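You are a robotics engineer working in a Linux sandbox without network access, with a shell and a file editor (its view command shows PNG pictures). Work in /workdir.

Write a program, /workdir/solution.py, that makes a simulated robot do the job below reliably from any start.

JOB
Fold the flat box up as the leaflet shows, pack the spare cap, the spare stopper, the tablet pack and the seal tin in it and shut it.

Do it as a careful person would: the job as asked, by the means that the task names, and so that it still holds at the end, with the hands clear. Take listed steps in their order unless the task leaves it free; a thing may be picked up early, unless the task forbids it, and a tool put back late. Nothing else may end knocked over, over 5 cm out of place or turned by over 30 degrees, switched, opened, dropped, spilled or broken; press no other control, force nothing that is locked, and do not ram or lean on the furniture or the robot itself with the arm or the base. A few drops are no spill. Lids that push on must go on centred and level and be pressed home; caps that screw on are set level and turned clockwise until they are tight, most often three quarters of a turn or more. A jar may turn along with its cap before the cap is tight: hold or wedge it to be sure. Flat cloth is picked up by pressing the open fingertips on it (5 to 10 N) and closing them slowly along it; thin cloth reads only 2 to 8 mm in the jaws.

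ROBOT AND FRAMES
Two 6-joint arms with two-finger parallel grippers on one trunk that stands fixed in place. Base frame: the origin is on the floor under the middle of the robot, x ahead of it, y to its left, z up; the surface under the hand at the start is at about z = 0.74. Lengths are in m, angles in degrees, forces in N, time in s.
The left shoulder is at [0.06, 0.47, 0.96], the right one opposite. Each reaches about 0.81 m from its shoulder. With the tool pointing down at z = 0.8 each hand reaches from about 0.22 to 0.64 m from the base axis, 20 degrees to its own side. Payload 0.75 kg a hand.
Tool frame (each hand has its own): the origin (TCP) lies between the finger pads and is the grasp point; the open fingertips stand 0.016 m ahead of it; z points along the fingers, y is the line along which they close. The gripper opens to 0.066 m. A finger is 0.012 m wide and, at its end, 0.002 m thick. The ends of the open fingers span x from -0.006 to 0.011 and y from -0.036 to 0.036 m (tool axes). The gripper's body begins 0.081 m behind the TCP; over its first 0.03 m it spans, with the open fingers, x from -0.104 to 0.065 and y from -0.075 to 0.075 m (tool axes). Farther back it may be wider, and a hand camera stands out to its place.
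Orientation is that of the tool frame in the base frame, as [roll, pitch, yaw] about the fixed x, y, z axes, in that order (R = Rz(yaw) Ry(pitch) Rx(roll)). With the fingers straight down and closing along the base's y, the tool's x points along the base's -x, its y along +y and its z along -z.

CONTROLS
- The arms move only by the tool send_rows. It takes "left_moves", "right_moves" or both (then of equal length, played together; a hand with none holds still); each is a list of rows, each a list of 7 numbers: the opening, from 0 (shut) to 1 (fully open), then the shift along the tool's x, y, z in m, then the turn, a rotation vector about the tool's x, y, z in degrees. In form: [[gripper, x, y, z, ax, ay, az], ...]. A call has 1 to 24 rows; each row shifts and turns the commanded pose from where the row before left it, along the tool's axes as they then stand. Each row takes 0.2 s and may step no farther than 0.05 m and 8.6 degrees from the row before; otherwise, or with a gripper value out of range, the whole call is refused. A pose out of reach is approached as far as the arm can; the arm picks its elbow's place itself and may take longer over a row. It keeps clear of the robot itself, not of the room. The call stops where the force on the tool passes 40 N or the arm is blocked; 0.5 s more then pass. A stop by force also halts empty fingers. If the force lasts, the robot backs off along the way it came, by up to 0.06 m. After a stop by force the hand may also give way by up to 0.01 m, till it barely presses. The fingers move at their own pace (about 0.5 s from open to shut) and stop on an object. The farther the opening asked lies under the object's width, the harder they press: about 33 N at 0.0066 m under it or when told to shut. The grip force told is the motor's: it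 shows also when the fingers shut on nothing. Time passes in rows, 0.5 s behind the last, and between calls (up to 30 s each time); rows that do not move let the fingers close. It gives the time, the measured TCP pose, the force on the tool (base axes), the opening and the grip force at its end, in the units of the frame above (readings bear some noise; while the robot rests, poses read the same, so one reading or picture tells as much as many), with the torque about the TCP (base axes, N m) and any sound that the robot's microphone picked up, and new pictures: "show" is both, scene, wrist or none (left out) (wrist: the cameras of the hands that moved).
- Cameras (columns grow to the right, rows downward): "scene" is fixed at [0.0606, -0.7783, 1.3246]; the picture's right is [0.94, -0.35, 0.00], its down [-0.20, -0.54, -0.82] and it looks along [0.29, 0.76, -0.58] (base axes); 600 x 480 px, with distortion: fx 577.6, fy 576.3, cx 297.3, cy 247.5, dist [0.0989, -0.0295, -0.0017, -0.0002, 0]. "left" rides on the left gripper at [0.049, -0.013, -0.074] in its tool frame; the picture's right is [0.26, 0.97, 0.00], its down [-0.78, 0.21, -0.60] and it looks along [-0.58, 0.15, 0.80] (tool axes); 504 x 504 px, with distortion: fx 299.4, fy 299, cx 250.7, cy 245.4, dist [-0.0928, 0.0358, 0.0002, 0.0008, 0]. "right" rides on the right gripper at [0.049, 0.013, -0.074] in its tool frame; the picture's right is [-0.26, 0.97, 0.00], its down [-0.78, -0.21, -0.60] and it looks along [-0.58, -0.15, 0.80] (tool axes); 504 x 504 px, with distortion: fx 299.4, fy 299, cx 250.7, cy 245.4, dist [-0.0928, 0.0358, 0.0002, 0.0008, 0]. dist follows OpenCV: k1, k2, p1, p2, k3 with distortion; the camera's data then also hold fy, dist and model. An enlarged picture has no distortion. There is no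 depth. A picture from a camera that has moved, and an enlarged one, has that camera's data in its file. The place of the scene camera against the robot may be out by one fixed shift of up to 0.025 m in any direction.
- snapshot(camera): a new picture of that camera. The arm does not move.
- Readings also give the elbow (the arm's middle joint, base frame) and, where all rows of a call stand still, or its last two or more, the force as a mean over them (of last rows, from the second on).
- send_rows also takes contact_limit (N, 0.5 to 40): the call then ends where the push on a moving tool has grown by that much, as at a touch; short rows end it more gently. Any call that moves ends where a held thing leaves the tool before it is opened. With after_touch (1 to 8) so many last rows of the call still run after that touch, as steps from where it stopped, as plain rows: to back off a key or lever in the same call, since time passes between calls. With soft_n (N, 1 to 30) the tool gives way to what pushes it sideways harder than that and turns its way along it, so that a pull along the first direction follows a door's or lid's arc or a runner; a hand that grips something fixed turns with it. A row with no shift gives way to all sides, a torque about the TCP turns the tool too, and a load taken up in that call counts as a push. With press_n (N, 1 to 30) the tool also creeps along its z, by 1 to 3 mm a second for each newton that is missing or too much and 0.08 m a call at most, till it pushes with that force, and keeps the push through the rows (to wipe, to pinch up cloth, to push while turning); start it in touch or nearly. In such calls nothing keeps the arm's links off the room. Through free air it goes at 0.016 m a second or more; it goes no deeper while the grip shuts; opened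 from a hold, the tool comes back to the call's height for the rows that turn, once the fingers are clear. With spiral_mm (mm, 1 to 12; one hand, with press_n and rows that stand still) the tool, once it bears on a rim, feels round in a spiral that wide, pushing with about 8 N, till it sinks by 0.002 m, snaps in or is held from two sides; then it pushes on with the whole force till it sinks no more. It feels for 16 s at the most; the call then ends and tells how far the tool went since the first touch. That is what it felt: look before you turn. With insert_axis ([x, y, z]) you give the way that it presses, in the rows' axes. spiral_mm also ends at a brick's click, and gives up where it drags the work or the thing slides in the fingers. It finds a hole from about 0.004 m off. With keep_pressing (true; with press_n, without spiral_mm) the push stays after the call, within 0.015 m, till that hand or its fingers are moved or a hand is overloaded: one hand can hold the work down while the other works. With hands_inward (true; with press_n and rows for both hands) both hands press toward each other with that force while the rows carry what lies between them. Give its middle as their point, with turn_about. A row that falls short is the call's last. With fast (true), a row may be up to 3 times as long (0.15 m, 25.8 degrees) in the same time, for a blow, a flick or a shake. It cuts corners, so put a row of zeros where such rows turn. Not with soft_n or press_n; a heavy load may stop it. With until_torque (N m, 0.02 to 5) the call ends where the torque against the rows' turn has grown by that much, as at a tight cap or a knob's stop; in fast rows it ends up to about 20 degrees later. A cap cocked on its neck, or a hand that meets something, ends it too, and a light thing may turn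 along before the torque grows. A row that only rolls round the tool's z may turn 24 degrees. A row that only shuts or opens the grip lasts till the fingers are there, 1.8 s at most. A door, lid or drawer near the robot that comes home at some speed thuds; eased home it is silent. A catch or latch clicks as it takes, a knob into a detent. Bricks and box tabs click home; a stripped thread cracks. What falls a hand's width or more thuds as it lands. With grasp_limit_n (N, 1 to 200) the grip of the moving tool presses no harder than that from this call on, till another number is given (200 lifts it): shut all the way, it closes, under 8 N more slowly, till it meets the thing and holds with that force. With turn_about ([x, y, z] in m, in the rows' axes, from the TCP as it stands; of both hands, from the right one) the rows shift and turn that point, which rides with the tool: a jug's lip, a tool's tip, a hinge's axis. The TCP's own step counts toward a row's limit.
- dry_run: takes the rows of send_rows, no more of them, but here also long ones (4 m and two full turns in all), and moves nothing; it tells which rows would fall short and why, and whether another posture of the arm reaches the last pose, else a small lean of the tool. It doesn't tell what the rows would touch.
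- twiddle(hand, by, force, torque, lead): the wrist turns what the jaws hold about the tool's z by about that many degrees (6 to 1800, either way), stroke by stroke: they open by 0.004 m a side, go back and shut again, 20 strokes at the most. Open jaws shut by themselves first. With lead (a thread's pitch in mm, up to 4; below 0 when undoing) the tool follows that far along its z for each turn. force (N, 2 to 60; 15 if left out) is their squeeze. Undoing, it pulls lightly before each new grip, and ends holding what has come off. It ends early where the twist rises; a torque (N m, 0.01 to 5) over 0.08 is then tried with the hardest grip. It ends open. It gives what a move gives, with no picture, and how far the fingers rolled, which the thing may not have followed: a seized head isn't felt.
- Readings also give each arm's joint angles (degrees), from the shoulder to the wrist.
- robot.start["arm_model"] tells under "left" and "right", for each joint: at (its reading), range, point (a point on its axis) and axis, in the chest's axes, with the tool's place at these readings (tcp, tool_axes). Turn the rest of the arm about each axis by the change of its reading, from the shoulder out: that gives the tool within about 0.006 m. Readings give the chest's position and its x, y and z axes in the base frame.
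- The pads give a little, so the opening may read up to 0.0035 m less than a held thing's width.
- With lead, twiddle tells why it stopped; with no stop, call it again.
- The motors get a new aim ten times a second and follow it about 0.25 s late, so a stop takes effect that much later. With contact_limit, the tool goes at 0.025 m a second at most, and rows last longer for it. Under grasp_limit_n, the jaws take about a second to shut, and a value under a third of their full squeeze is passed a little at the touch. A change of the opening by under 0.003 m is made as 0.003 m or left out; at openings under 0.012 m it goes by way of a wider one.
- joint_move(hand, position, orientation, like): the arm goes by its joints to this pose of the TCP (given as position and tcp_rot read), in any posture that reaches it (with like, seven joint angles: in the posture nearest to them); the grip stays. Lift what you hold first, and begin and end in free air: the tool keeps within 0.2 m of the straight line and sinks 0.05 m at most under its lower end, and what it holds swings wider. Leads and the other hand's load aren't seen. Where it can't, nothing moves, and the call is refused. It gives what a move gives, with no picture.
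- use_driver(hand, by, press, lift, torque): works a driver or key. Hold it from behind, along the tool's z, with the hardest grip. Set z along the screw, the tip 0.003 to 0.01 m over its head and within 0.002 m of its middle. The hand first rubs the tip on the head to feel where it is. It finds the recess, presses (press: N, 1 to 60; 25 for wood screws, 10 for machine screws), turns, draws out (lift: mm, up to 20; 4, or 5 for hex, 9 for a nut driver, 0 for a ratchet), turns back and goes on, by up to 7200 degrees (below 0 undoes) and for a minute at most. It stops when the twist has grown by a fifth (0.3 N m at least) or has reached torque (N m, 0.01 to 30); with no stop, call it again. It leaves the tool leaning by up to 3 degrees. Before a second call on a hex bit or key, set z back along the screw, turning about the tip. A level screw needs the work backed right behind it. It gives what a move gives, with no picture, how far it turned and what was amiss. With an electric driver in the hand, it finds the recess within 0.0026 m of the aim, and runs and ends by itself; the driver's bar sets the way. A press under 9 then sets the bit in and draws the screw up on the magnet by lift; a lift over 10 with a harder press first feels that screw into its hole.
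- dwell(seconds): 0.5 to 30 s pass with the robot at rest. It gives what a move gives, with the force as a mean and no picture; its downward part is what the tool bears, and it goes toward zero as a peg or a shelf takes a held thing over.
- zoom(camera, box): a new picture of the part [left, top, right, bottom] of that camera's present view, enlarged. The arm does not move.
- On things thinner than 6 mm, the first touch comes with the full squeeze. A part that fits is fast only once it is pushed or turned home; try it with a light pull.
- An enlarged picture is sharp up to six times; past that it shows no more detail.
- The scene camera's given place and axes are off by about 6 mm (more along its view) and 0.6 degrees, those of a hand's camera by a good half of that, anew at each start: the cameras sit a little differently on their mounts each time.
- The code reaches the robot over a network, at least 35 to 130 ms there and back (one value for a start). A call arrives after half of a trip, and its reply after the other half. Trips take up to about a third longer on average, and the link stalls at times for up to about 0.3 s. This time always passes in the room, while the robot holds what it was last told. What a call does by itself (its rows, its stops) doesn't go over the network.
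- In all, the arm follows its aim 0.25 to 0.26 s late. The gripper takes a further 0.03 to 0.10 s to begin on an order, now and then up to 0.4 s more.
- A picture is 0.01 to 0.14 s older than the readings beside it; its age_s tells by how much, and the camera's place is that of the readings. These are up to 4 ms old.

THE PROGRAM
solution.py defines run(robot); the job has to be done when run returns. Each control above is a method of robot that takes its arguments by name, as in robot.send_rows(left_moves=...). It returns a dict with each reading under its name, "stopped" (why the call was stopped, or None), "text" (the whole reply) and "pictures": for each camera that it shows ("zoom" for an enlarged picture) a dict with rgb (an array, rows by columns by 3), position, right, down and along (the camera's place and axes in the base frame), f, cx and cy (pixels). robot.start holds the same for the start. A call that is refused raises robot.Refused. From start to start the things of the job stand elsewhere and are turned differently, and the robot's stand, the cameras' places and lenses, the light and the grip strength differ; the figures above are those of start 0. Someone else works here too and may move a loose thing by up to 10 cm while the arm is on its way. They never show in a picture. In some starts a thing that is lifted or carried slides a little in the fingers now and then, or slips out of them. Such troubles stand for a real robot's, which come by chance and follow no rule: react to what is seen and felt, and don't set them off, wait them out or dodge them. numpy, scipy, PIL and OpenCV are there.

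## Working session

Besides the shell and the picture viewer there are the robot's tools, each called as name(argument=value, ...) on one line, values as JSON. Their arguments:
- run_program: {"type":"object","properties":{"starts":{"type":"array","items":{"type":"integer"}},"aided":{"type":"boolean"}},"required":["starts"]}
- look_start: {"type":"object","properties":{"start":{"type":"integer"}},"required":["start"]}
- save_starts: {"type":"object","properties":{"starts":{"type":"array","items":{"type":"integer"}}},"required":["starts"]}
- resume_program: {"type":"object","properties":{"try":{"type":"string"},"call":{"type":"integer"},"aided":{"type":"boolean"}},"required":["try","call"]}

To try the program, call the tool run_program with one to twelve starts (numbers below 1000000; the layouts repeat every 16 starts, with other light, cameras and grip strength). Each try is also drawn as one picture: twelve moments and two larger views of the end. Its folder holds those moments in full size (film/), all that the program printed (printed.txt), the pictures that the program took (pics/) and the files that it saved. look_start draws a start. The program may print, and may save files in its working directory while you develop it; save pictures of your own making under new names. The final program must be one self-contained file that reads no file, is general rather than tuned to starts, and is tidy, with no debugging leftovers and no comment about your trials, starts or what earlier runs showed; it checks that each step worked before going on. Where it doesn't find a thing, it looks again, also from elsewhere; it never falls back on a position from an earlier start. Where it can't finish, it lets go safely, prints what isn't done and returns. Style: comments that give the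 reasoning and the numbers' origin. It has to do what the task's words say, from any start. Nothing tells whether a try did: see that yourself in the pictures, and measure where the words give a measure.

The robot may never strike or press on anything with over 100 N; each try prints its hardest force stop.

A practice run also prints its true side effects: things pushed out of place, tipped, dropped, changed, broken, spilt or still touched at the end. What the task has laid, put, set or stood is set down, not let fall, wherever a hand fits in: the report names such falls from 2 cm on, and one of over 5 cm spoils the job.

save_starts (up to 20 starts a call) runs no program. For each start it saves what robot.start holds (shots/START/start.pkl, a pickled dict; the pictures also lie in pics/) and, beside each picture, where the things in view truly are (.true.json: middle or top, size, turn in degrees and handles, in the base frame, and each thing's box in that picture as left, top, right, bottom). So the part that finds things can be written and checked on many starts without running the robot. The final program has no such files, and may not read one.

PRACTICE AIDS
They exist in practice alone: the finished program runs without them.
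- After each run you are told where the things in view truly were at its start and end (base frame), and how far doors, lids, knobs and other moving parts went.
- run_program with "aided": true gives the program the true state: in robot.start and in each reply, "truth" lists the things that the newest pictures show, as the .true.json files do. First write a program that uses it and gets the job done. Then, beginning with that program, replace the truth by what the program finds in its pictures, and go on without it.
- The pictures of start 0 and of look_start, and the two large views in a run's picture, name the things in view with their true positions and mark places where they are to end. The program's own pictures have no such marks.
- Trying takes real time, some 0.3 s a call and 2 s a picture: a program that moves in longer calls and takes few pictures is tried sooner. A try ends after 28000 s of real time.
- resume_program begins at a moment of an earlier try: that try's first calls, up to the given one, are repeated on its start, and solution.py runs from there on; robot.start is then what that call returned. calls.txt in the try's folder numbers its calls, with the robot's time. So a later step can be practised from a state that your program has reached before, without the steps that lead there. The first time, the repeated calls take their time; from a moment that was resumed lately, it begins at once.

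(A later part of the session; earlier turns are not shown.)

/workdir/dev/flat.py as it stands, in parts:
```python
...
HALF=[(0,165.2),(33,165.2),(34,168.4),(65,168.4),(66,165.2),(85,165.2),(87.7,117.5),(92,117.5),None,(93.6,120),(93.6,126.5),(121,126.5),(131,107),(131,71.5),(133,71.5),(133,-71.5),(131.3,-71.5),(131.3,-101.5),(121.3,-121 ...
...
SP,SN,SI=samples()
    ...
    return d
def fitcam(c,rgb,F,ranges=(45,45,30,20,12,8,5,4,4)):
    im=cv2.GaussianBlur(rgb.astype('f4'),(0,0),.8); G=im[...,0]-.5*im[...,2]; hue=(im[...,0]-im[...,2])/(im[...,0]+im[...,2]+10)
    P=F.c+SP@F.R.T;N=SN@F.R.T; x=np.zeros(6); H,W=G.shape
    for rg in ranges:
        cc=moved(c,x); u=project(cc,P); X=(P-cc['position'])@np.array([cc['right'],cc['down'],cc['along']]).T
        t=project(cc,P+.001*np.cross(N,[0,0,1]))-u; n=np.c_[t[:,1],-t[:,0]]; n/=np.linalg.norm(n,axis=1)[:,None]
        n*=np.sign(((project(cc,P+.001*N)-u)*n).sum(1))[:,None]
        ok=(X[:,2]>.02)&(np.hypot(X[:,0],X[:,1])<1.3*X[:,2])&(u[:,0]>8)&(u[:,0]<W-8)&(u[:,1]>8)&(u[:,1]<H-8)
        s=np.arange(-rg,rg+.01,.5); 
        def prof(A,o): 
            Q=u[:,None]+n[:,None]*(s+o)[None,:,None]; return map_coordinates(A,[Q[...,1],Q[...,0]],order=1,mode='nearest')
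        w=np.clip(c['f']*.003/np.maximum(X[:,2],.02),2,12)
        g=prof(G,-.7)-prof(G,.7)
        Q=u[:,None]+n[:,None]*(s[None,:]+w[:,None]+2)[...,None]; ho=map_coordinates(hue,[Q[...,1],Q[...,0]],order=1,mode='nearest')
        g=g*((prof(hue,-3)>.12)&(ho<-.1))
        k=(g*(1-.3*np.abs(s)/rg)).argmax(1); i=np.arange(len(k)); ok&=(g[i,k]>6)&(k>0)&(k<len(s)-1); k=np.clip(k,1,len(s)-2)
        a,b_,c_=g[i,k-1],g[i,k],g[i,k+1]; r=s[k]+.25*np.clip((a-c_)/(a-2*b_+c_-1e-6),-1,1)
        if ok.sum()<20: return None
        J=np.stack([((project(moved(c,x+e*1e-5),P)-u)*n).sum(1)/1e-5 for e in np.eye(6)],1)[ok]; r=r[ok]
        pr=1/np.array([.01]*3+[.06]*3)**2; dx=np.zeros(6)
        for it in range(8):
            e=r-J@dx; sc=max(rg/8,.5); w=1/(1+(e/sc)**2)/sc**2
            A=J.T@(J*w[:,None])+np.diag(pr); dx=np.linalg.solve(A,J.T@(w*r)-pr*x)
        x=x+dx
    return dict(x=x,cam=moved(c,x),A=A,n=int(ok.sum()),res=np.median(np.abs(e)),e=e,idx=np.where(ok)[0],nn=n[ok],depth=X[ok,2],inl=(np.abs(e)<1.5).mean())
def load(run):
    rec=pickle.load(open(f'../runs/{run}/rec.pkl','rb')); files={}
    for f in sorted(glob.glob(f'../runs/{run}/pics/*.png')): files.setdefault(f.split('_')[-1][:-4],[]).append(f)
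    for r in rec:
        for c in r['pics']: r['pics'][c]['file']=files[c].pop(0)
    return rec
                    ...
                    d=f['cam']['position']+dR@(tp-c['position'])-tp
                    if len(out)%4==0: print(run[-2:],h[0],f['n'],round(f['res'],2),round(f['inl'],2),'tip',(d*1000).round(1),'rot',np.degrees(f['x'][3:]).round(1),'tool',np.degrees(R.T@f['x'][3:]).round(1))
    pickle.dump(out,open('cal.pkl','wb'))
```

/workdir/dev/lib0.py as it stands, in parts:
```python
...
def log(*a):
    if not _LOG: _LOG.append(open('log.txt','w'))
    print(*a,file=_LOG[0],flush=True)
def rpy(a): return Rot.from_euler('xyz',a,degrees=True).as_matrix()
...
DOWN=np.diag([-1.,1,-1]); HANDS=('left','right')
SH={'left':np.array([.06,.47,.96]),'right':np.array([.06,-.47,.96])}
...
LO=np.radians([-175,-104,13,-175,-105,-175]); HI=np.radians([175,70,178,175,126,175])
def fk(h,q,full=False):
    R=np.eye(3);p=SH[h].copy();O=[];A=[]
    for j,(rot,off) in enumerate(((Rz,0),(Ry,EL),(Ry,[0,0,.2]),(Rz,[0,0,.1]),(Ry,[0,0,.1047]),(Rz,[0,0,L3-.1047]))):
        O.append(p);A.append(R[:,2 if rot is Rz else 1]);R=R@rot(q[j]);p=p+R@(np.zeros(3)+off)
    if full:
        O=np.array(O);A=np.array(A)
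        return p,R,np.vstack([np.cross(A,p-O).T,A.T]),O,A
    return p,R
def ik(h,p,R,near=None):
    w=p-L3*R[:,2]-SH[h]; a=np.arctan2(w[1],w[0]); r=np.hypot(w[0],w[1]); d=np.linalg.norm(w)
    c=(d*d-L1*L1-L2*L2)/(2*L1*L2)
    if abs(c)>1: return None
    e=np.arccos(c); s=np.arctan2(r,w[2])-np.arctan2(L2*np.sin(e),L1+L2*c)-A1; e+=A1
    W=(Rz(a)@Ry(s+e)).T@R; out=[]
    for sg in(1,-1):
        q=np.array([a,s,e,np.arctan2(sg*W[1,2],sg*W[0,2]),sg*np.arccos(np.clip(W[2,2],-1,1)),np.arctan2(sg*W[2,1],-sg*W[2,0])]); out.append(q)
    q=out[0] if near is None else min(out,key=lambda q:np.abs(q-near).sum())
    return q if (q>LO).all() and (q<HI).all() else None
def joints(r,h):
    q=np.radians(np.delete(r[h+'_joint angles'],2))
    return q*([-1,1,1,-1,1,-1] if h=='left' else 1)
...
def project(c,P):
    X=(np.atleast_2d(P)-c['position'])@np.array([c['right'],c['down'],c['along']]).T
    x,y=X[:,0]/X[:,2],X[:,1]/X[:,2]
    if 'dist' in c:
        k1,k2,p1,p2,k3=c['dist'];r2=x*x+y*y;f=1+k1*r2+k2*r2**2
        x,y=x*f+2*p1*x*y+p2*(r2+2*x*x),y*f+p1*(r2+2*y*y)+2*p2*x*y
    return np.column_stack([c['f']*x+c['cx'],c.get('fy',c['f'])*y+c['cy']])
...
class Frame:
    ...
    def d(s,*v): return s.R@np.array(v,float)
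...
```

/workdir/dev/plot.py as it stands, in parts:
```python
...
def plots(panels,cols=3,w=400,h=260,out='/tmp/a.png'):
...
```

```bash
cd /workdir/dev
python3 - <<'EOF'
s=open('flat.py').read()
s=s.replace("hue=(im[...,0]-im[...,2])/(im[...,0]+im[...,2]+10)","hue=cardness(im)")
s=s.replace("(prof(hue,-3)>.12)&(ho<-.1)","(prof(hue,-3)>.75)&(ho<.22)")
s=s.replace("def fitcam(","""def cardness(im):
    from scipy.ndimage import gaussian_filter1d
    a=np.log((im[...,0]+1)/(im[...,2]+1)); h=gaussian_filter1d(np.histogram(a[im.mean(2)>55],np.arange(-.6,.8,.01))[0].astype(float),2)
    return (a-(-.595+.01*(h[:55]+h[83:138]).argmax()))/.83
def fitcam(""").replace("(45,45,30,20,12,8,5,4,4)","(80,60,45,45,30,20,12,8,5,4,4)").replace("if len(out)%4==0: print","if len(out)%1000==0 or f['inl']<.85: print")
open('flat.py','w').write(s)
EOF
python3 flat.py; cat > errfit.py <<'EOF'
from flat import *
from scipy.optimize import least_squares
np.set_printoptions(precision=2,suppress=True,linewidth=170)
D=[f for f in pickle.load(open('cal.pkl','rb')) if f['inl']>.85]
# rough link masses (kg) and centres in the arm's own frames
def grav(h,q):
    p,R,J,O,A=fk(h,q,True)
    cs=[(.79,O[1]+.68*(O[2]-O[1]),1),(.32,O[2]+.5*(O[3]-O[2]),2),(.41,O[3]+.5*(O[4]-O[3]),3),(.115,O[4]+.4*(O[5]-O[4]),4),(.75,p+R@[-.015,0,-.105],5)]
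    t=np.zeros(6)
    for m,c,k in cs:
        for j in range(k+1): t[j]+=A[j]@np.cross(c-O[j],[0,0,-9.81*m])
    return t
def camtool(f):
    h=f['h'];r=f['r'];c=f['c'];Rc=np.array([c['right'],c['down'],c['along']]).T
    return rpy(r[h+'_tcp_rot']).T@Rc, rpy(r[h+'_tcp_rot']).T@(c['position']-np.array(r[h+'_position']))
if __name__=='__main__':
  for run in('006_start4','006_start10'):
    for h in HANDS:
        S=[f for f in D if f['run']==run and f['h']==h]
        Rt=Rot.from_matrix([camtool(f)[0] for f in S]).mean().as_matrix(); pt=np.mean([camtool(f)[1] for f in S],0)
        for f in S:
            c=f['c'];R=Rot.from_matrix(np.array([c['right'],c['down'],c['along']]).T@Rt.T).as_matrix()
            f['q']=ik(h,c['position']-R@pt,R,joints(f['r'],h)); f['g']=grav(h,f['q'])
            f['qc']=ik(h,*f['r']['cmd'][h][:2],f['q'])
            f['L']=np.linalg.cholesky(np.linalg.inv(np.linalg.inv(f['A'])*9+np.diag([.0003]*3+[.001]*3)**2)).T
        def err(x,f,mode):
            q=f['q']+x[:6]
            if 'g' in mode: q=q+x[12:18]*f['g']
            if 'b' in mode: q=q+x[18:24]*np.tanh(f['g']/.03)
            if 'd' in mode: q=q+x[24:30]*(f['qc']-f['q'])
            if 's' in mode: q=q+x[30:36]*f['q']
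            p,R=fk(h,q); cp=p+R@(pt+x[6:9]);cR=R@Rot.from_rotvec(x[9:12]).as_matrix()@Rt
            if 'o' in mode: cp=cp+x[36:39]
            c=f['cam'];return np.r_[cp-c['position'],Rot.from_matrix(cR@np.array([c['right'],c['down'],c['along']])).as_rotvec()]
        for mode in('','g','gb','gbd','gbo','gbs'):
            sol=least_squares(lambda x:np.r_[np.concatenate([f['L']@err(x,f,mode) for f in S]),x*1.],np.zeros(39),loss='soft_l1')
            x=sol.x;E=np.array([err(x,f,mode) for f in S])
            print(run,h,len(S),mode,'cost',round(sol.cost),'med',np.median(np.abs(E),0)*([1000]*3+[57.3]*3))
            if mode in('','gb','gbo'): print('    off',np.degrees(x[:6]),'cam',x[6:9]*1000,np.degrees(x[9:12]),*(['\n    g',np.degrees(x[12:18]),'b',np.degrees(x[18:24]),'o',x[36:]*1000] if mode else []))
EOF
python3 errfit.py
```

```text
006_start4 left 32  cost 90 med [1.07 0.85 0.82 0.14 0.17 0.11]
    off [ 1.26 -0.52  0.86 -3.45 -0.75  0.55] cam [0.85 5.05 2.16] [ 0.32 -0.01  0.54]
006_start4 left 32 g cost 84 med [1.12 0.87 0.7  0.11 0.19 0.09]
006_start4 left 32 gb cost 81 med [1.09 0.89 0.7  0.12 0.2  0.08]
    off [ 1.26 -0.52  0.57 -3.46 -0.84  0.56] cam [0.49 5.18 3.13] [0.34 0.04 0.55] 
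    g [-0.    0.04 -0.02 -0.75  0.38 -0.41] b [ 0.   -0.52  0.57  0.11 -0.04  0.02] o [0. 0. 0.]
006_start4 left 32 gbd cost 78 med [1.   0.85 0.69 0.13 0.21 0.09]
006_start4 left 32 gbo cost 65 med [0.97 0.83 0.61 0.09 0.18 0.07]
    off [ 0.98 -0.52  0.49 -3.49 -0.62  0.44] cam [0.08 4.98 1.05] [0.33 0.15 0.42] 
    g [ 0.    0.04 -0.05 -0.67  0.07 -6.75] b [-0.   -0.52  0.49  0.05 -0.03  0.27] o [ 1.71  2.44 -3.33]
006_start4 left 32 gbs cost 66 med [0.85 1.08 0.46 0.14 0.19 0.09]
006_start4 right 32  cost 137 med [1.95 1.56 1.36 0.23 0.31 0.16]
    off [-0.42 -0.08 -0.3   1.95  0.    1.38] cam [-2.05  2.87 -1.42] [-0.4   0.18  1.37]
006_start4 right 32 g cost 127 med [2.22 1.38 1.37 0.26 0.32 0.16]
006_start4 right 32 gb cost 126 med [2.15 1.39 1.36 0.27 0.33 0.16]
    off [-0.45  0.3  -0.5   1.98  0.02  1.36] cam [-1.88  2.93 -1.64] [-0.39  0.11  1.35] 
    g [ 0.   -0.07  0.18  0.04  0.53  1.85] b [ 0.    0.3  -0.5   0.04 -0.07 -0.03] o [0. 0. 0.]
006_start4 right 32 gbd cost 114 med [1.95 1.37 1.26 0.25 0.33 0.16]
006_start4 right 32 gbo cost 125 med [2.11 1.57 1.38 0.26 0.32 0.15]
    off [-0.37 -0.04 -0.3   1.98  0.06  1.4 ] cam [-1.92  2.93 -2.17] [-0.39  0.11  1.39] 
    g [ 0.   -0.04  0.17 -0.14  0.43 -0.45] b [ 0.   -0.04 -0.3   0.07 -0.06  0.08] o [ 1.53  0.72 -2.2 ]
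006_start4 right 32 gbs cost 122 med [2.11 1.45 1.37 0.27 0.34 0.15]
006_start10 left 32  cost 96 med [0.85 0.86 0.94 0.08 0.14 0.08]
    off [ 0.79  0.17 -0.15 -1.56  0.37  1.58] cam [-2.92  4.53  5.6 ] [-0.43 -0.27  1.57]
006_start10 left 32 g cost 89 med [0.93 0.96 0.85 0.09 0.12 0.08]
006_start10 left 32 gb cost 89 med [0.92 0.94 0.84 0.09 0.11 0.08]
    off [ 0.79  0.36 -0.37 -1.54  0.35  1.58] cam [-2.81  4.49  5.1 ] [-0.41 -0.29  1.56] 
    g [-0.   -0.06  0.16 -0.16 -0.27 -4.73] b [ 0.    0.36 -0.37  0.01  0.03  0.2 ] o [0. 0. 0.]
006_start10 left 32 gbd cost 87 med [0.94 0.88 0.87 0.09 0.14 0.09]
006_start10 left 32 gbo cost 62 med [0.76 0.46 1.09 0.07 0.14 0.06]
    off [ 0.35 -0.08  0.04 -1.56  0.32  1.37] cam [-2.9   3.82  5.83] [-0.44 -0.24  1.36] 
    g [-0.   -0.02  0.09 -0.43 -0.27 -2.46] b [ 0.   -0.08  0.04  0.06  0.04  0.12] o [ 4.93  1.59 -1.01]
006_start10 left 32 gbs cost 86 med [0.93 0.85 0.87 0.09 0.13 0.08]
006_start10 right 32  cost 328 med [1.56 2.04 1.51 0.36 0.34 0.22]
    off [-3.25 -2.16  2.5  10.58 -2.53 -0.93] cam [1.4  2.22 6.22] [-0.51 -0.51 -0.93]
006_start10 right 32 g cost 265 med [2.22 1.99 1.46 0.39 0.27 0.22]
006_start10 right 32 gb cost 264 med [2.27 1.94 1.42 0.39 0.26 0.2 ]
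    off [-3.22 -1.87  1.23 10.47 -2.53 -0.9 ] cam [0.42 2.6  9.71] [-0.36 -0.5  -0.91] 
    g [-0.    0.12  0.15  0.43 -0.52  4.47] b [-0.   -1.87  1.23  0.12  0.1  -0.23] o [0. 0. 0.]
006_start10 right 32 gbd cost 246 med [1.9  2.17 1.42 0.33 0.29 0.21]
006_start10 right 32 gbo cost 137 med [0.83 0.92 1.14 0.18 0.2  0.21]
    off [-2.9  -0.65  0.3  10.49 -1.94 -0.71] cam [0.18 3.33 3.85] [-0.19 -0.37 -0.72] 
    g [ 0.    0.02 -0.04 -0.38 -0.55  1.72] b [ 0.   -0.65  0.3   0.07  0.04 -0.08] o [-4.39 -8.46 -4.17]
006_start10 right 32 gbs cost 200 med [1.57 1.32 1.63 0.35 0.22 0.21]
```

```bash
cd /workdir/dev && cat > t1.py <<'EOF'
from flat import *
D=[f for f in pickle.load(open('cal.pkl','rb')) if f['inl']>.85]
E=[]
for f in D:
    F=f['F'];P=F.c+SP[f['idx']]@F.R.T;N=SN[f['idx']]@F.R.T
    k=((project(f['cam'],P+.001*N)-project(f['cam'],P))*f['nn']).sum(1)
    facing=((f['cam']['position']-P)*N).sum(1)>0
    E+=[(i,e/kk,kk,fa) for i,e,kk,fa in zip(f['idx'],f['e'],k,facing) if kk>.8 and abs(e/kk)<4]
E=np.array(E);I=E[:,0].astype(int)
for s in np.unique(SI):
    m=SI[I]==s
    a=np.array(HALF[s]);b=np.array(HALF[s+1]);t=((np.abs(SP[I,0])*1000-a[0])*(b-a)[0]+(SP[I,1]*1000-a[1])*(b-a)[1])/((b-a)@(b-a))
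    md=lambda m:round(float(np.median(E[m,1])),2) if m.sum()>3 else None
    print(HALF[s],HALF[s+1],m.sum(),'start',md(m&(t<.5)),'end',md(m&(t>=.5)),'+U',md(m&(SP[I,0]>0)),'-U',md(m&(SP[I,0]<0)),'facing',md(m&(E[:,3]>0)),'away',md(m&(E[:,3]==0)))
EOF
python3 t1.py
```

```text
(0, 165.2) (33, 165.2) 456 start -0.0 end 0.01 +U -0.0 -U 0.01 facing 0.04 away -0.04
(34, 168.4) (65, 168.4) 424 start -0.15 end -0.15 +U -0.14 -U -0.16 facing -0.16 away -0.14
(66, 165.2) (85, 165.2) 226 start -0.02 end -0.05 +U -0.06 -U -0.01 facing -0.05 away -0.03
(85, 165.2) (87.7, 117.5) 729 start -0.13 end 0.06 +U -0.05 -U -0.05 facing -0.06 away -0.04
(93.6, 126.5) (121, 126.5) 418 start 0.36 end 0.3 +U 0.22 -U 0.46 facing 0.66 away 0.16
(121, 126.5) (131, 107) 261 start 0.22 end 0.13 +U 0.18 -U 0.15 facing 0.17 away 0.15
(131, 107) (131, 71.5) 454 start 0.07 end 0.05 +U 0.04 -U 0.06 facing 0.08 away 0.05
(133, 71.5) (133, -71.5) 2477 start 0.01 end 0.08 +U 0.03 -U 0.04 facing 0.03 away 0.05
(131.3, -71.5) (131.3, -101.5) 450 start -0.02 end 0.04 +U 0.04 -U 0.01 facing 0.0 away 0.01
(131.3, -101.5) (121.3, -121) 284 start -0.09 end 0.02 +U -0.04 -U -0.02 facing -0.06 away -0.01
(121.3, -121) (95, -121) 449 start 0.02 end 0.05 +U 0.04 -U 0.03 facing 0.02 away 0.04
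(99, -128.5) (106, -136) 162 start 0.01 end 0.03 +U 0.03 -U 0.02 facing 0.03 away -0.0
(106, -136) (112.5, -146) 160 start 0.15 end 0.18 +U 0.21 -U 0.16 facing 0.18 away 0.15
(112.5, -146) (121.2, -161.5) 210 start 0.24 end 0.02 +U 0.25 -U 0.16 facing 0.18 away 0.19
(121.2, -161.5) (121.2, -234.8) 764 start -0.12 end -0.03 +U -0.01 -U -0.1 facing -0.12 away -0.07
(121.2, -234.8) (88, -248) 172 start -0.17 end -0.19 +U -0.25 -U -0.13 facing -0.48 away -0.16
(82, -255.5) (70, -289) 198 start -0.21 end 0.03 +U -0.16 -U -0.12 facing -0.18 away -0.1
(70, -289) (0, -289) 205 start 0.12 end 0.13 +U 0.1 -U 0.15 facing None away 0.13
```

```bash
cd /workdir/dev && cat > errfit2.py <<'EOF'
from errfit import *
def prep(S):
    h=S[0]['h']
    Rt=Rot.from_matrix([camtool(f)[0] for f in S]).mean().as_matrix(); pt=np.mean([camtool(f)[1] for f in S],0)
    for f in S:
        c=f['c'];R=Rot.from_matrix(np.array([c['right'],c['down'],c['along']]).T@Rt.T).as_matrix()
        f['q']=ik(h,c['position']-R@pt,R,joints(f['r'],h)); f['g']=grav(h,f['q'])
        f['qc']=ik(h,*f['r']['cmd'][h][:2],f['q'])
        f['L']=np.linalg.cholesky(np.linalg.inv(np.linalg.inv(f['A'])*4+np.diag([.0002]*3+[.0005]*3)**2)).T
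    for a,f in zip([S[0]]+S,S): f['dir']=np.sign(f['q']-a['q'])
    return Rt,pt
def terms(f,h,q,cp):
    p,R,J,O,A=fk(h,q,True); T={}
    rot=lambda a,o:np.r_[np.cross(a,cp-o),a]
    Rs=[];Rc=np.eye(3)
    for j,fn in enumerate((Rz,Ry,Ry,Rz,Ry,Rz)): Rc=Rc@fn(q[j]);Rs.append(Rc)
    for j in range(6):
        v=rot(A[j],O[j]); T[f'off{j}']=v
        for n,k in dict(gain=q[j],sin=np.sin(q[j]),cos=np.cos(q[j]),sin2=np.sin(2*q[j]),cos2=np.cos(2*q[j]),g=f['g'][j],sg=np.tanh(f['g'][j]/.03),dir=f['dir'][j],lag=50*(f['qc']-f['q'])[j]).items(): T[f'{n}{j}']=v*k
        for i in range(3):
            T[f'len{j}'+'xyz'[i]]=np.r_[Rs[j][:,i],0,0,0]*.3; T[f'tilt{j}'+'xyz'[i]]=rot(Rs[j][:,i],O[j])
    for i in range(3):
        e=np.eye(3)[i];T['base'+'xyz'[i]]=np.r_[e,0,0,0]*.3;T['baser'+'xyz'[i]]=rot(e,O[0])
        T['cam'+'xyz'[i]]=np.r_[R[:,i],0,0,0]*.3;T['camr'+'xyz'[i]]=rot(R[:,i],cp)
    return T
if __name__=='__main__':
  for run in sys.argv[1:] if 0 else ('006_start4','006_start10'):
    for h in HANDS:
        S=[f for f in D if f['run']==run and f['h']==h]; Rt,pt=prep(S)
        def err(x,f):
            p,R=fk(h,f['q']+x[:6]); cp=p+R@(pt+x[6:9]);cR=R@Rot.from_rotvec(x[9:12]).as_matrix()@Rt
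            c=f['cam'];return np.r_[cp-c['position'],Rot.from_matrix(cR@np.array([c['right'],c['down'],c['along']])).as_rotvec()]
        x=least_squares(lambda x:np.r_[np.concatenate([f['L']@err(x,f) for f in S]),x*1.],np.zeros(12),loss='soft_l1').x
        y=-np.concatenate([f['L']@err(x,f) for f in S]);TT=[terms(f,h,f['q']+x[:6],f['cam']['position']) for f in S]
        C={k:np.concatenate([f['L']@T[k] for f,T in zip(S,TT)]) for k in TT[0]}
        sel=[k for k in C if k[:3] in('off','cam')];n0=len(sel)
        def cost(sel):
            A=np.array([C[k] for k in sel]).T;w=np.linalg.solve(A.T@A+100*np.eye(len(sel)),A.T@y);return ((y-A@w)**2).sum(),w
        s=f'{run} {h} {cost(sel)[0]:.0f}'
        for it in range(8):
            k=min((k for k in C if k not in sel),key=lambda k:cost(sel+[k])[0]);sel.append(k);s+=f' +{k} {cost(sel)[0]:.0f}'
        w=cost(sel)[1];print(s);print('   ',np.degrees(w[n0:]),'cam',(x[6:9]+.3*w[[sel.index('cam'+a) for a in 'xyz']])*1000,np.degrees(x[9:12]+w[[sel.index('camr'+a) for a in 'xyz']]))
EOF
python3 errfit2.py
```

```text
006_start4 left 731 +len0x 538 +len0y 424 +tilt5y 372 +sin5 334 +basex 313 +len1z 294 +cos5 276 +len2x 268
    [-0.78  0.37 -7.34 -0.13  0.45 -0.23  0.11  0.18] cam [ 2.88  5.81 -5.3 ] [0.34 7.5  1.29]
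006_start4 right 1255 +basery 465 +basey 431 +tilt2x 399 +sin5 383 +tilt1z 356 +g2 337 +tilt5x 320 +sin0 307
    [ 1.18  0.25  0.1   0.12 -0.34  0.12  5.1  -0.29] cam [-1.73  6.03 -3.77] [-5.34  0.04  2.41]
006_start10 left 784 +basex 558 +basery 437 +basey 359 +g2 335 +tilt1z 314 +baserx 295 +cos25 278 +tilt5x 266
    [ 0.88  0.24  0.29  0.11  0.19 -0.28  0.07  2.99] cam [-3.12  4.11  6.34] [-3.47 -0.16  0.18]
006_start10 right 5760 +basey 2055 +basex 1733 +baserx 1478 +tilt2x 1241 +sg3 1171 +g1 1124 +tilt1z 1084 +tilt1x 991
    [-1.79 -1.27  1.19  0.96  0.09  0.04 -0.66  0.49] cam [-0.35  4.69  5.15] [-0.07 -0.35  0.28]
```

```bash
cd /workdir/dev && cat > errfit3.py <<'EOF'
from errfit2 import *
for run in ('006_start4','006_start10'):
    for h in HANDS:
        S=[f for f in D if f['run']==run and f['h']==h]; Rt,pt=prep(S)
        def err(x,f):
            p,R=fk(h,f['q']+x[:6]); B=Rot.from_rotvec([x[15],x[16],0]).as_matrix(); p=B@(p-SH[h])+SH[h]+x[12:15];R=B@R
            cp=p+R@(pt+x[6:9]);cR=R@Rot.from_rotvec(x[9:12]).as_matrix()@Rt
            c=f['cam'];return np.r_[cp-c['position'],Rot.from_matrix(cR@np.array([c['right'],c['down'],c['along']])).as_rotvec()]
        pri=np.r_[[.05]*6,[.004]*3,[.007]*3,[.01]*3,.02,.02]
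        x=least_squares(lambda x:np.r_[np.concatenate([f['L']@err(x,f) for f in S]),x/pri],np.zeros(17),loss='soft_l1').x
        E=np.array([err(x,f) for f in S])
        print(run,h,'off',np.degrees(x[:6]),'cam',x[6:9]*1000,np.degrees(x[9:12]),'base',x[12:15]*1000,np.degrees(x[15:]),'\n    med',np.median(np.abs(E),0)*([1000]*3+[57.3]*3))
        y=-np.concatenate([f['L']@err(x,f) for f in S]);TT=[terms(f,h,f['q']+x[:6],f['cam']['position']) for f in S]
        C={k:np.concatenate([f['L']@T[k] for f,T in zip(S,TT)]) for k in TT[0]}
        sel=[k for k in C if k[:3] in('off','cam','bas')];n0=len(sel)
        def cost(sel):
            A=np.array([C[k] for k in sel]).T;w=np.linalg.solve(A.T@A+1000*np.eye(len(sel)),A.T@y);return ((y-A@w)**2).sum(),w
        s=f'    {cost(sel)[0]:.0f}'
        for it in range(6):
            k=min((k for k in C if k not in sel),key=lambda k:cost(sel+[k])[0]);sel.append(k);s+=f' +{k} {cost(sel)[0]:.0f}'
        print(s,np.degrees(cost(sel)[1][n0:]))
        ims=np.array([rgb(f['c']).mean(2) for f in S]); cv2.imwrite(f'/tmp/f_{run}_{h}.png',np.percentile(ims,90,axis=0).astype('u1'))
        f=S[0];c=f['c'];R=rpy(f['r'][h+'_tcp_rot']);p=np.array(f['r'][h+'_position'])
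        print('    tips',project(c,[p+R@[a,b,.016] for a in(.005,-.006) for b in(-.033,.033)]).ravel())
EOF
python3 errfit3.py; python3 - <<'EOF'
import cv2,numpy as np
o=[]
for r in('006_start4','006_start10'):
    for h in('left','right'):
        im=cv2.imread(f'/tmp/f_{r}_{h}.png')[130:260,100:400]; o.append(cv2.resize(cv2.convertScaleAbs(im,alpha=1.8),None,fx=2,fy=2,interpolation=cv2.INTER_CUBIC))
cv2.imwrite('/tmp/a.png',np.vstack([np.hstack(o[:2]),np.hstack(o[2:])]))
EOF
```

```text
006_start4 left off [ 0.93  0.64  0.45 -3.39 -0.79  0.79] cam [-0.17  4.49  1.42] [ 0.3   0.21 -0.01] base [ 1.15  4.14 -0.38] [-0.77 -0.47] 
    med [0.98 0.8  0.57 0.09 0.18 0.08]
    392 +tilt5y 358 +cos5 337 +len0x 312 +sin5 288 +len0y 269 +g3 262 [-4.66  0.12 -0.87 -0.12  0.43  0.29]
    tips [154.79 167.87 344.55 213.15 152.28 197.53 331.91 237.77]
006_start4 right off [-0.61 -0.75 -0.37  1.54  0.23  2.65] cam [-0.8   2.49 -2.25] [-0.21  0.03  0.02] base [ 0.56  1.3  -0.22] [-0.07  1.08] 
    med [1.12 1.03 0.92 0.22 0.37 0.18]
    421 +tilt2x 390 +cos2 361 +len2x 340 +tilt1z 325 +gain5 300 +tilt0x 290 [ 0.2   0.21  0.37 -0.41  0.07  0.28]
    tips [158.95 213.33 348.57 167.62 171.48 237.9  351.02 197.28]
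006_start10 left off [ 0.37  0.06  0.17 -1.47  0.31  2.7 ] cam [-3.14  2.69  5.81] [-0.48 -0.15  0.03] base [4.76 2.12 0.67] [-0.22  0.13] 
    med [0.73 0.52 1.07 0.07 0.15 0.07]
    350 +tilt5y 315 +g2 295 +tilt1z 273 +cos25 256 +tilt5x 247 +tilt4x 238 [-2.89  0.11  0.22  0.06  1.77  0.09]
    tips [159.11 171.69 347.73 217.03 156.33 200.99 334.9  241.31]
006_start10 right off [-3.11  0.37  0.03 10.09 -2.31 -1.45] cam [-0.22  4.08  5.37] [-0.11 -0.29 -0.05] base [-7.33 -9.4   1.3 ] [ 0.94 -0.12] 
    med [0.77 0.63 1.13 0.14 0.18 0.17]
    1494 +tilt2x 1251 +sg3 1163 +tilt4x 1114 +tilt1z 1049 +tilt1x 989 +sin1 952 [ 0.96  0.08 -0.19 -0.78  0.51  0.31]
    tips [155.94 212.14 347.29 166.32 168.68 236.96 349.74 196.32]
```

View /tmp/a.png

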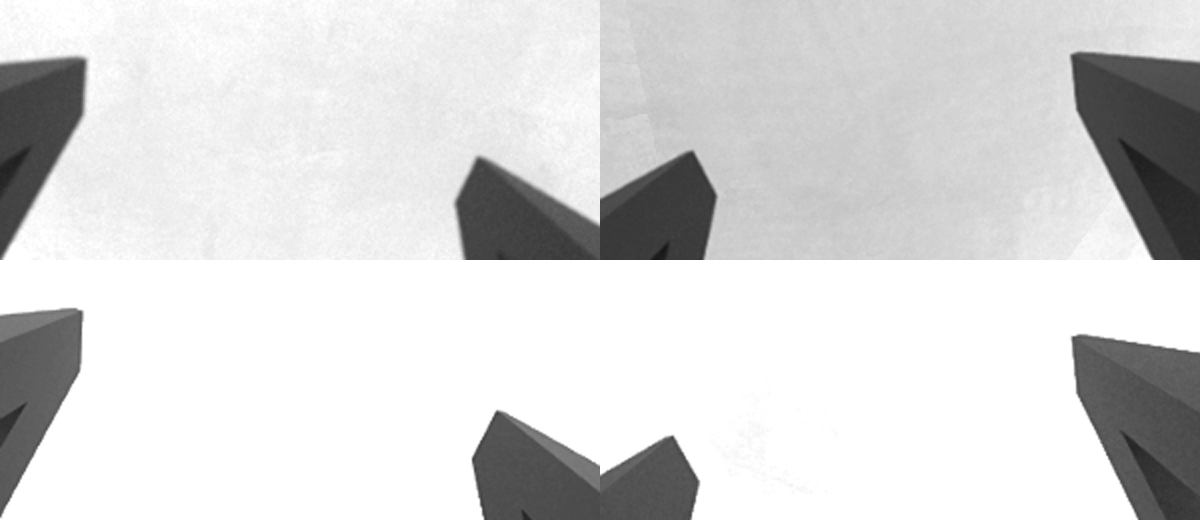

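```bash
cd /workdir/dev && cat > stiff.py <<'EOF'
import sys; from errfit import *
from plot import plots
pan=[]
for run in ('006_start4','006_start10'):
    rec=pickle.load(open(f'../runs/{run}/rec.pkl','rb'))
    for h in HANDS:
        S=[r for r in rec if h in r['pics']][1:]
        Q=[];TAU=[];G=[]
        for r in S:
            q=ik(h,np.array(r[h+'_position']),rpy(r[h+'_tcp_rot']),joints(r,h));Q.append(q);J=fk(h,q,True)[2]
            TAU.append(-J.T@np.r_[r[h+'_mean force'],r[h+'_wrist_torque']]);G.append(grav(h,q))
        Q=np.array(Q);TAU=np.array(TAU);G=np.array(G);p0=np.array(rec[0][h+'_position'])
        def E(x):
            B=Rot.from_rotvec(x[3:6]).as_matrix()
            return np.array([ik(h,p0+x[:3]+B@(r['cmd'][h][0]-p0),B@r['cmd'][h][1],q) for r,q in zip(S,Q)])-Q
        sol=least_squares(lambda x:np.r_[(E(x)-TAU*x[6:12]-G*x[12:18]).ravel()/.002,x[12:18]/.01],np.zeros(18),loss='soft_l1');x=sol.x
        print(run,h,'p',x[:3]*1000,'r',np.degrees(x[3:6]),'K',1/x[6:12],'sag deg/Nm',np.degrees(x[12:18]),'res',np.degrees((E(x)-TAU*x[6:12]-G*x[12:18]).std(0)))
        print('   start q',np.degrees(ik(h,p0+x[:3],Rot.from_rotvec(x[3:6]).as_matrix()@DOWN)-ik(h,p0,rpy(rec[0][h+'_tcp_rot']))),grav(h,joints(rec[0],h)),'mean G',G.mean(0))
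        e=np.degrees(E(x));d=np.sign(np.diff(Q,axis=0))
        if run=='006_start4' and h=='left': pan=[(f'{j} e vs G by dir',[(G[1:,j][d[:,j]==s],e[1:,j][d[:,j]==s]) for s in(1,-1)]) for j in range(6)]+[(f'{j} tau vs e',[(e[:,j],TAU[:,j])]) for j in range(6)]
plots(pan,h=200)
EOF
python3 stiff.py
```

```text
Traceback (most recent call last):
  File "/workdir/dev/stiff.py", line 16, in <module>
    sol=least_squares(lambda x:np.r_[(E(x)-TAU*x[6:12]-G*x[12:18]).ravel()/.002,x[12:18]/.01],np.zeros(18),loss='soft_l1');x=sol.x
  File "/workdir/dev/stiff.py", line 16, in <lambda>
    sol=least_squares(lambda x:np.r_[(E(x)-TAU*x[6:12]-G*x[12:18]).ravel()/.002,x[12:18]/.01],np.zeros(18),loss='soft_l1');x=sol.x
                                      ~^^^
  File "/workdir/dev/stiff.py", line 15, in E
    return np.array([ik(h,p0+x[:3]+B@(r['cmd'][h][0]-p0),B@r['cmd'][h][1],q) for r,q in zip(S,Q)])-Q
           ~~~~~~~~^^^^^^^^^^^^^^^^^^^^^^^^^^^^^^^^^^^^^^^^^^^^^^^^^^^^^^^^^^^^^^^^^^^^^^^^^^^^^^^
ValueError: setting an array element with a sequence. The requested array has an inhomogeneous shape after 1 dimensions. The detected shape was (32,) + inhomogeneous part.
```

View /tmp/a.png

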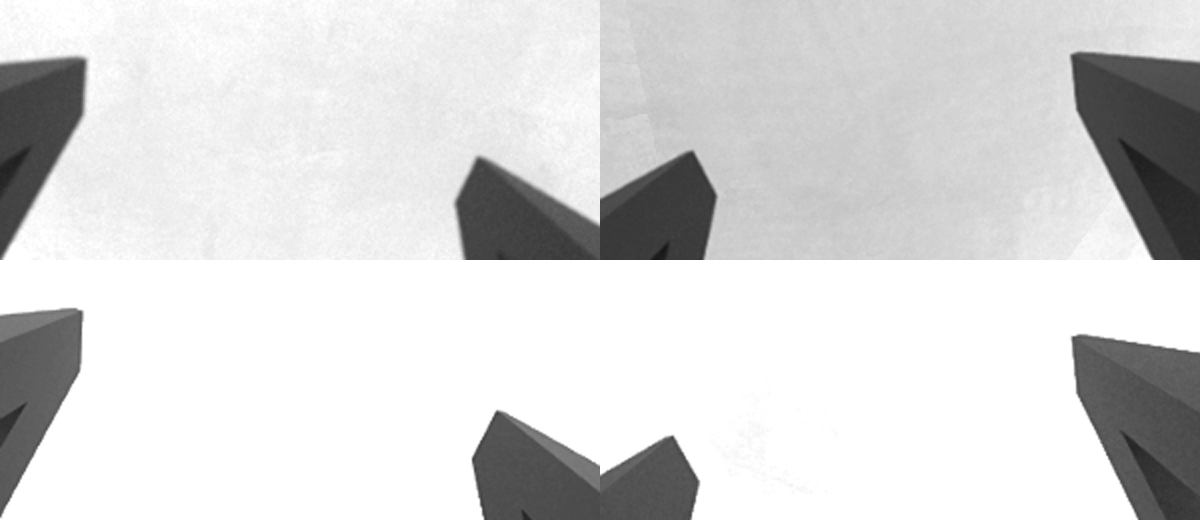

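```bash
cd /workdir/dev && sed -i 's/^pan=\[\]/pan=[]; LO[:]=-9; HI[:]=9/' stiff.py && python3 stiff.py 2>&1 | tail -12
```

```text
    return np.atleast_1d(self.fun(x))
                         ~~~~~~~~^^^
    return self.f(x, *self.args, **self.kwargs)
           ~~~~~~^^^^^^^^^^^^^^^^^^^^^^^^^^^^^^
  File "/workdir/dev/stiff.py", line 16, in <lambda>
    sol=least_squares(lambda x:np.r_[(E(x)-TAU*x[6:12]-G*x[12:18]).ravel()/.002,x[12:18]/.01],np.zeros(18),loss='soft_l1');x=sol.x
                                      ~^^^
  File "/workdir/dev/stiff.py", line 15, in E
    return np.array([ik(h,p0+x[:3]+B@(r['cmd'][h][0]-p0),B@r['cmd'][h][1],q) for r,q in zip(S,Q)])-Q
           ~~~~~~~~^^^^^^^^^^^^^^^^^^^^^^^^^^^^^^^^^^^^^^^^^^^^^^^^^^^^^^^^^^^^^^^^^^^^^^^^^^^^^^^
ValueError: setting an array element with a sequence. The requested array has an inhomogeneous shape after 1 dimensions. The detected shape was (32,) + inhomogeneous part.
```

```bash
cd /workdir/dev && sed -i 's/    if abs(c)>1: return None/    if abs(c)>1 and LO[0]>-8: return None\n    c=np.clip(c,-1,1)/' lib0.py && sed -i "s/np.zeros(18),loss='soft_l1')/np.zeros(18),loss='soft_l1',x_scale=.003)/" stiff.py && python3 stiff.py 2>&1 | tail -12
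```

```text
006_start4 left p [ 1.26 -2.32  0.68] r [ 0.22  0.39 -0.11] K [  761.06   301.3    413.9    379.57 -1451.83    24.39] sag deg/Nm [ 0.    0.06 -0.17 -0.59 -0.49  0.18] res [0.13 0.71 0.3  0.32 0.31 0.38]
   start q [-0.1   0.11 -0.31  0.02 -0.36 -0.19] [ 0.    7.73  3.9  -0.08  0.06  0.  ] mean G [ 0.    8.05  3.58  0.04  0.16 -0.  ]
006_start4 right p [0.38 1.32 1.28] r [-0.49  0.23  0.35] K [  804.33   -74.48   489.08    54.62 -4265.75   -21.53] sag deg/Nm [ 0.   -0.13 -0.04 -0.21 -0.43  0.42] res [0.11 0.78 0.25 0.19 0.28 0.28]
   start q [ 0.1   0.   -0.25 -0.08 -0.09 -0.04] [ 0.    6.8   3.91  0.09  0.06 -0.  ] mean G [0.   8.5  3.7  0.01 0.13 0.  ]
006_start10 left p [ 1.23 -1.39  1.29] r [ 0.68  0.55 -0.16] K [ -758.47 -1711.84   401.02  -158.29  -911.76    73.36] sag deg/Nm [ 0.    0.02 -0.06  0.23 -0.06 -0.01] res [0.11 0.77 0.37 0.25 0.35 0.29]
   start q [ 0.04  0.44 -0.93 -0.06  0.5   0.  ] [ 0.    7.2   3.92 -0.09  0.06  0.  ] mean G [ 0.    8.5   3.68 -0.01  0.16  0.01]
006_start10 right p [ 2.26  2.46 -2.84] r [-0.92  0.6   0.25] K [ 296.94 -148.06  367.89 -145.37 -557.54   24.02] sag deg/Nm [ 0.    0.03 -0.15 -0.02 -0.04  0.23] res [0.12 0.66 0.3  0.22 0.26 0.32]
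   start q [-0.07  0.84 -0.63  0.08  0.01 -0.11] [ 0.    6.39  3.92  0.09  0.06 -0.  ] mean G [0.   7.95 3.63 0.02 0.17 0.01]
```

```bash
cd /workdir/dev && cat > t1.py <<'EOF'
from errfit import *
LO[:]=-9;HI[:]=9
rec=pickle.load(open(f'../runs/006_start4/rec.pkl','rb'));h='left';qp=None
for r in rec[:26]:
    q=ik(h,np.array(r[h+'_position']),rpy(r[h+'_tcp_rot']),joints(r,h));qc=ik(h,*r['cmd'][h][:2],q);J=fk(h,q,True)[2]
    tau=-J.T@np.r_[r[h+'_contact_force'],r[h+'_wrist_torque']]
    if qp is not None: print('dq',np.degrees(qc-qp).round(0) if np.abs(qc-qp).max()>.01 else '-','e',np.degrees(qc-q),'tau',tau)
    qp=qc
EOF
python3 t1.py
```

```text
dq [ 35. -39.  45.   0.  -6.  35.] e [ 0.06 -0.99  1.6   0.01 -1.22 -0.15] tau [ 0.1   0.21  2.48 -0.02  1.7   0.  ]
dq [ -47.   41.  -26.   12.  -24. -114.] e [ 0.04  0.41 -0.05  0.57 -1.1  -1.05] tau [-0.3  -0.43 -2.69  0.21 -1.57  0.05]
dq - e [ 0.05  0.26  0.18  0.46 -1.14 -0.7 ] tau [-0.28 -0.55 -2.88  0.09 -1.65 -0.03]
dq [ 16.  14. -18. -10.  20. 154.] e [ 0.28  0.24 -0.1   0.12 -0.73  0.2 ] tau [-0.19 -0.8  -3.2   0.05 -2.08  0.03]
dq - e [ 0.25  0.19 -0.06  0.1  -0.72  0.08] tau [ 0.21 -0.97 -3.37  0.2  -2.16 -0.  ]
dq [  0. -22.  41. -31. -41.  61.] e [ 0.27 -0.84  0.95 -1.74 -1.49  1.72] tau [-0.39 -0.51  2.54  0.08  1.46 -0.08]
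dq - e [ 0.3  -0.78  0.87 -1.59 -1.42  1.74] tau [-0.29 -0.62  1.92  0.05  1.09 -0.06]
dq [ -4.  13. -37.  40.  30. -75.] e [-0.1  -0.06  0.3   0.53 -1.12 -0.55] tau [-0.68 -0.67 -3.08  0.09 -2.03  0.01]
dq - e [-0.11 -0.15  0.61  0.56 -1.34 -0.61] tau [-1.05 -0.61 -2.82 -0.03 -1.81  0.04]
dq [ -7.  -2.  25.   6. -35. -75.] e [-0.12 -0.47  0.8   1.51 -1.64 -1.83] tau [ 0.14 -0.31  2.06  0.03  1.08  0.09]
dq - e [-0.09 -0.45  0.74  1.23 -1.58 -1.47] tau [-0.13  0.16  1.94 -0.04  0.89  0.07]
dq [ 24.  -4.  -2. -36.  14. 104.] e [ 0.06 -0.76  0.01 -0.49 -1.07  0.82] tau [ 0.51 -2.36 -2.13 -0.19 -0.52 -0.06]
dq - e [ 0.04 -0.75  0.19 -0.42 -1.2   0.69] tau [-0.02 -1.77 -1.86 -0.34 -0.46 -0.08]
dq [-20.  13. -16.  19.  17.  45.] e [ 0.16  0.49 -0.45  0.23 -0.67  0.19] tau [ 0.21 -1.19 -3.42  0.18 -1.89  0.05]
dq - e [ 0.18  0.45 -0.34  0.11 -0.74  0.27] tau [ 0.19 -0.76 -3.25  0.21 -1.91  0.07]
dq [ -3. -10.   8.   4. -12. -45.] e [-0.26 -1.22  0.78  0.78 -1.28 -1.1 ] tau [-0.51 -0.39  3.12 -0.14  2.07  0.05]
dq - e [-0.22 -1.17  0.69  0.62 -1.19 -0.75] tau [ 0.35 -0.29  3.15  0.09  2.04  0.01]
dq [ 16.   2.   2. -24.  -9.  94.] e [ 0.07  0.33 -0.01 -0.61 -1.13  0.8 ] tau [ 0.4  -0.03 -2.65 -0.26 -1.53 -0.09]
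dq - e [ 0.05  0.3   0.06 -0.47 -1.12  0.38] tau [ 0.52 -0.4  -2.51 -0.2  -1.33 -0.05]
dq [ -0.  -9.  -5.  14.  28. -66.] e [ 0.08 -1.34  0.14  0.34 -0.71 -0.49] tau [ 0.15 -2.43 -1.34  0.02  0.23  0.01]
dq - e [ 0.06 -1.28  0.23  0.33 -0.86 -0.49] tau [ 0.06 -2.36 -1.16 -0.02  0.33  0.  ]
dq [  1.   5.   4.  -9. -12. -52.] e [ 0.07  0.42  0.71 -0.31 -1.25  0.1 ] tau [-0.12  1.54  1.51  0.    0.33 -0.07]
dq - e [ 0.08  0.29  0.74 -0.23 -1.25  0.15] tau [-0.31  1.28  0.8  -0.15 -0.07 -0.08]
dq [-13.  -2.   4.  16. -13. -63.] e [-0.03 -0.98  0.58  0.62 -1.11 -0.7 ] tau [ 0.5  -0.41  2.9   0.22  1.8   0.05]
dq - e [-0.02 -0.91  0.44  0.42 -0.9  -0.58] tau [ 0.19 -0.45  2.69  0.12  1.7   0.03]
```

```bash
cd /workdir/dev && cat > stiff.py <<'EOF'
import sys; from errfit import *
from plot import plots
from scipy.spatial.transform import Slerp
LO[:]=-9;HI[:]=9;pan=[]
for run in ('006_start4','006_start10'):
    rec=pickle.load(open(f'../runs/{run}/rec.pkl','rb'))
    for h in HANDS:
        idx=[i for i,r in enumerate(rec) if h in r['pics']][1:]
        Q=[];G=[];DI=[];S=[rec[i] for i in idx]
        for i in idx:
            r=rec[i];q=ik(h,np.array(r[h+'_position']),rpy(r[h+'_tcp_rot']),joints(r,h));Q.append(q);G.append(grav(h,q))
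            k=i
            while np.allclose(rec[k]['cmd'][h][0],r['cmd'][h][0]): k-=1
            a,b=rec[k]['cmd'][h],r['cmd'][h];sl=Slerp([0,1],Rot.from_matrix([a[1],b[1]]));qq=q;path=[]
            for t in np.linspace(1,.3,15): qq=ik(h,a[0]+t*(b[0]-a[0]),sl(t).as_matrix(),qq);path.append(qq)
            d=np.zeros(6)
            for u,v in zip(path[::-1],path[::-1][1:]): d=np.clip(d+np.degrees(v-u)/.7,-1,1)
            DI.append(d)
        Q=np.array(Q);DI=np.array(DI);G=np.array(G);p0=np.array(rec[0][h+'_position'])
        def E(x):
            B=Rot.from_rotvec(x[3:6]).as_matrix()
            return np.array([ik(h,p0+x[:3]+B@(r['cmd'][h][0]-p0),B@r['cmd'][h][1],q) for r,q in zip(S,Q)])-Q
        sol=least_squares(lambda x:np.r_[(E(x)-DI*x[6:12]-G*x[12:18]).ravel()/.002,x[12:18]/.02],np.zeros(18),loss='soft_l1',x_scale=.003);x=sol.x
        print(run,h,'p',x[:3]*1000,'r',np.degrees(x[3:6]),'hyst',np.degrees(x[6:12]),'\n   sag deg/Nm',np.degrees(x[12:18]),'res',np.degrees(np.median(np.abs(E(x)-DI*x[6:12]-G*x[12:18]),0)))
        print('   start e',np.degrees(ik(h,p0+x[:3],Rot.from_rotvec(x[3:6]).as_matrix()@DOWN)-ik(h,p0,rpy(rec[0][h+'_tcp_rot']))),'read rot',Rot.from_matrix(rpy(rec[0][h+'_tcp_rot'])@DOWN).as_rotvec(degrees=True))
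        e=np.degrees(E(x))
        if h=='left': pan+=[(f'{j} e vs G by dir',[(G[:,j][DI[:,j]*s>0],e[:,j][DI[:,j]*s>0]) for s in(1,-1)]) for j in range(6)]
plots(pan,h=200)
EOF
python3 stiff.py
```

```text
006_start4 left p [ 1.03 -1.97 10.67] r [-0.6  -0.38 -0.14] hyst [0.05 0.83 0.39 0.16 0.13 0.27] 
   sag deg/Nm [-0.   -0.15 -0.17 -1.26 -0.12  0.22] res [0.09 0.1  0.19 0.13 0.19 0.12]
   start e [-0.08 -1.05 -0.37 -0.   -0.26 -0.14] read rot [ 0.6  0.8 -0.2]
006_start4 right p [-0.3   0.73  8.02] r [ 0.04 -0.18  0.28] hyst [0.06 0.83 0.35 0.13 0.2  0.19] 
   sag deg/Nm [ 0.   -0.15 -0.06 -0.52  0.5  -0.01] res [0.07 0.06 0.14 0.08 0.13 0.14]
   start e [ 0.12 -0.75 -0.45 -0.07  0.2   0.06] read rot [-0.7  0.5  0.2]
006_start10 left p [ 0.77 -0.78  6.36] r [ 0.27  0.19 -0.18] hyst [0.04 0.85 0.35 0.05 0.19 0.13] 
   sag deg/Nm [ 0.   -0.11 -0.09  0.15  0.62 -0.56] res [0.07 0.12 0.21 0.1  0.24 0.18]
   start e [ 0.03 -0.09 -1.08 -0.02  0.64  0.  ] read rot [ 0.7  0.5 -0.2]
006_start10 right p [0.66 1.08 5.47] r [-0.14 -0.12  0.18] hyst [0.11 0.72 0.39 0.12 0.22 0.26] 
   sag deg/Nm [ 0.   -0.11 -0.12 -0.11  0.03  0.18] res [0.05 0.08 0.08 0.11 0.15 0.16]
   start e [ 0.02 -0.33 -0.59  0.01  0.08  0.04] read rot [-0.8  0.4  0.2]
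```

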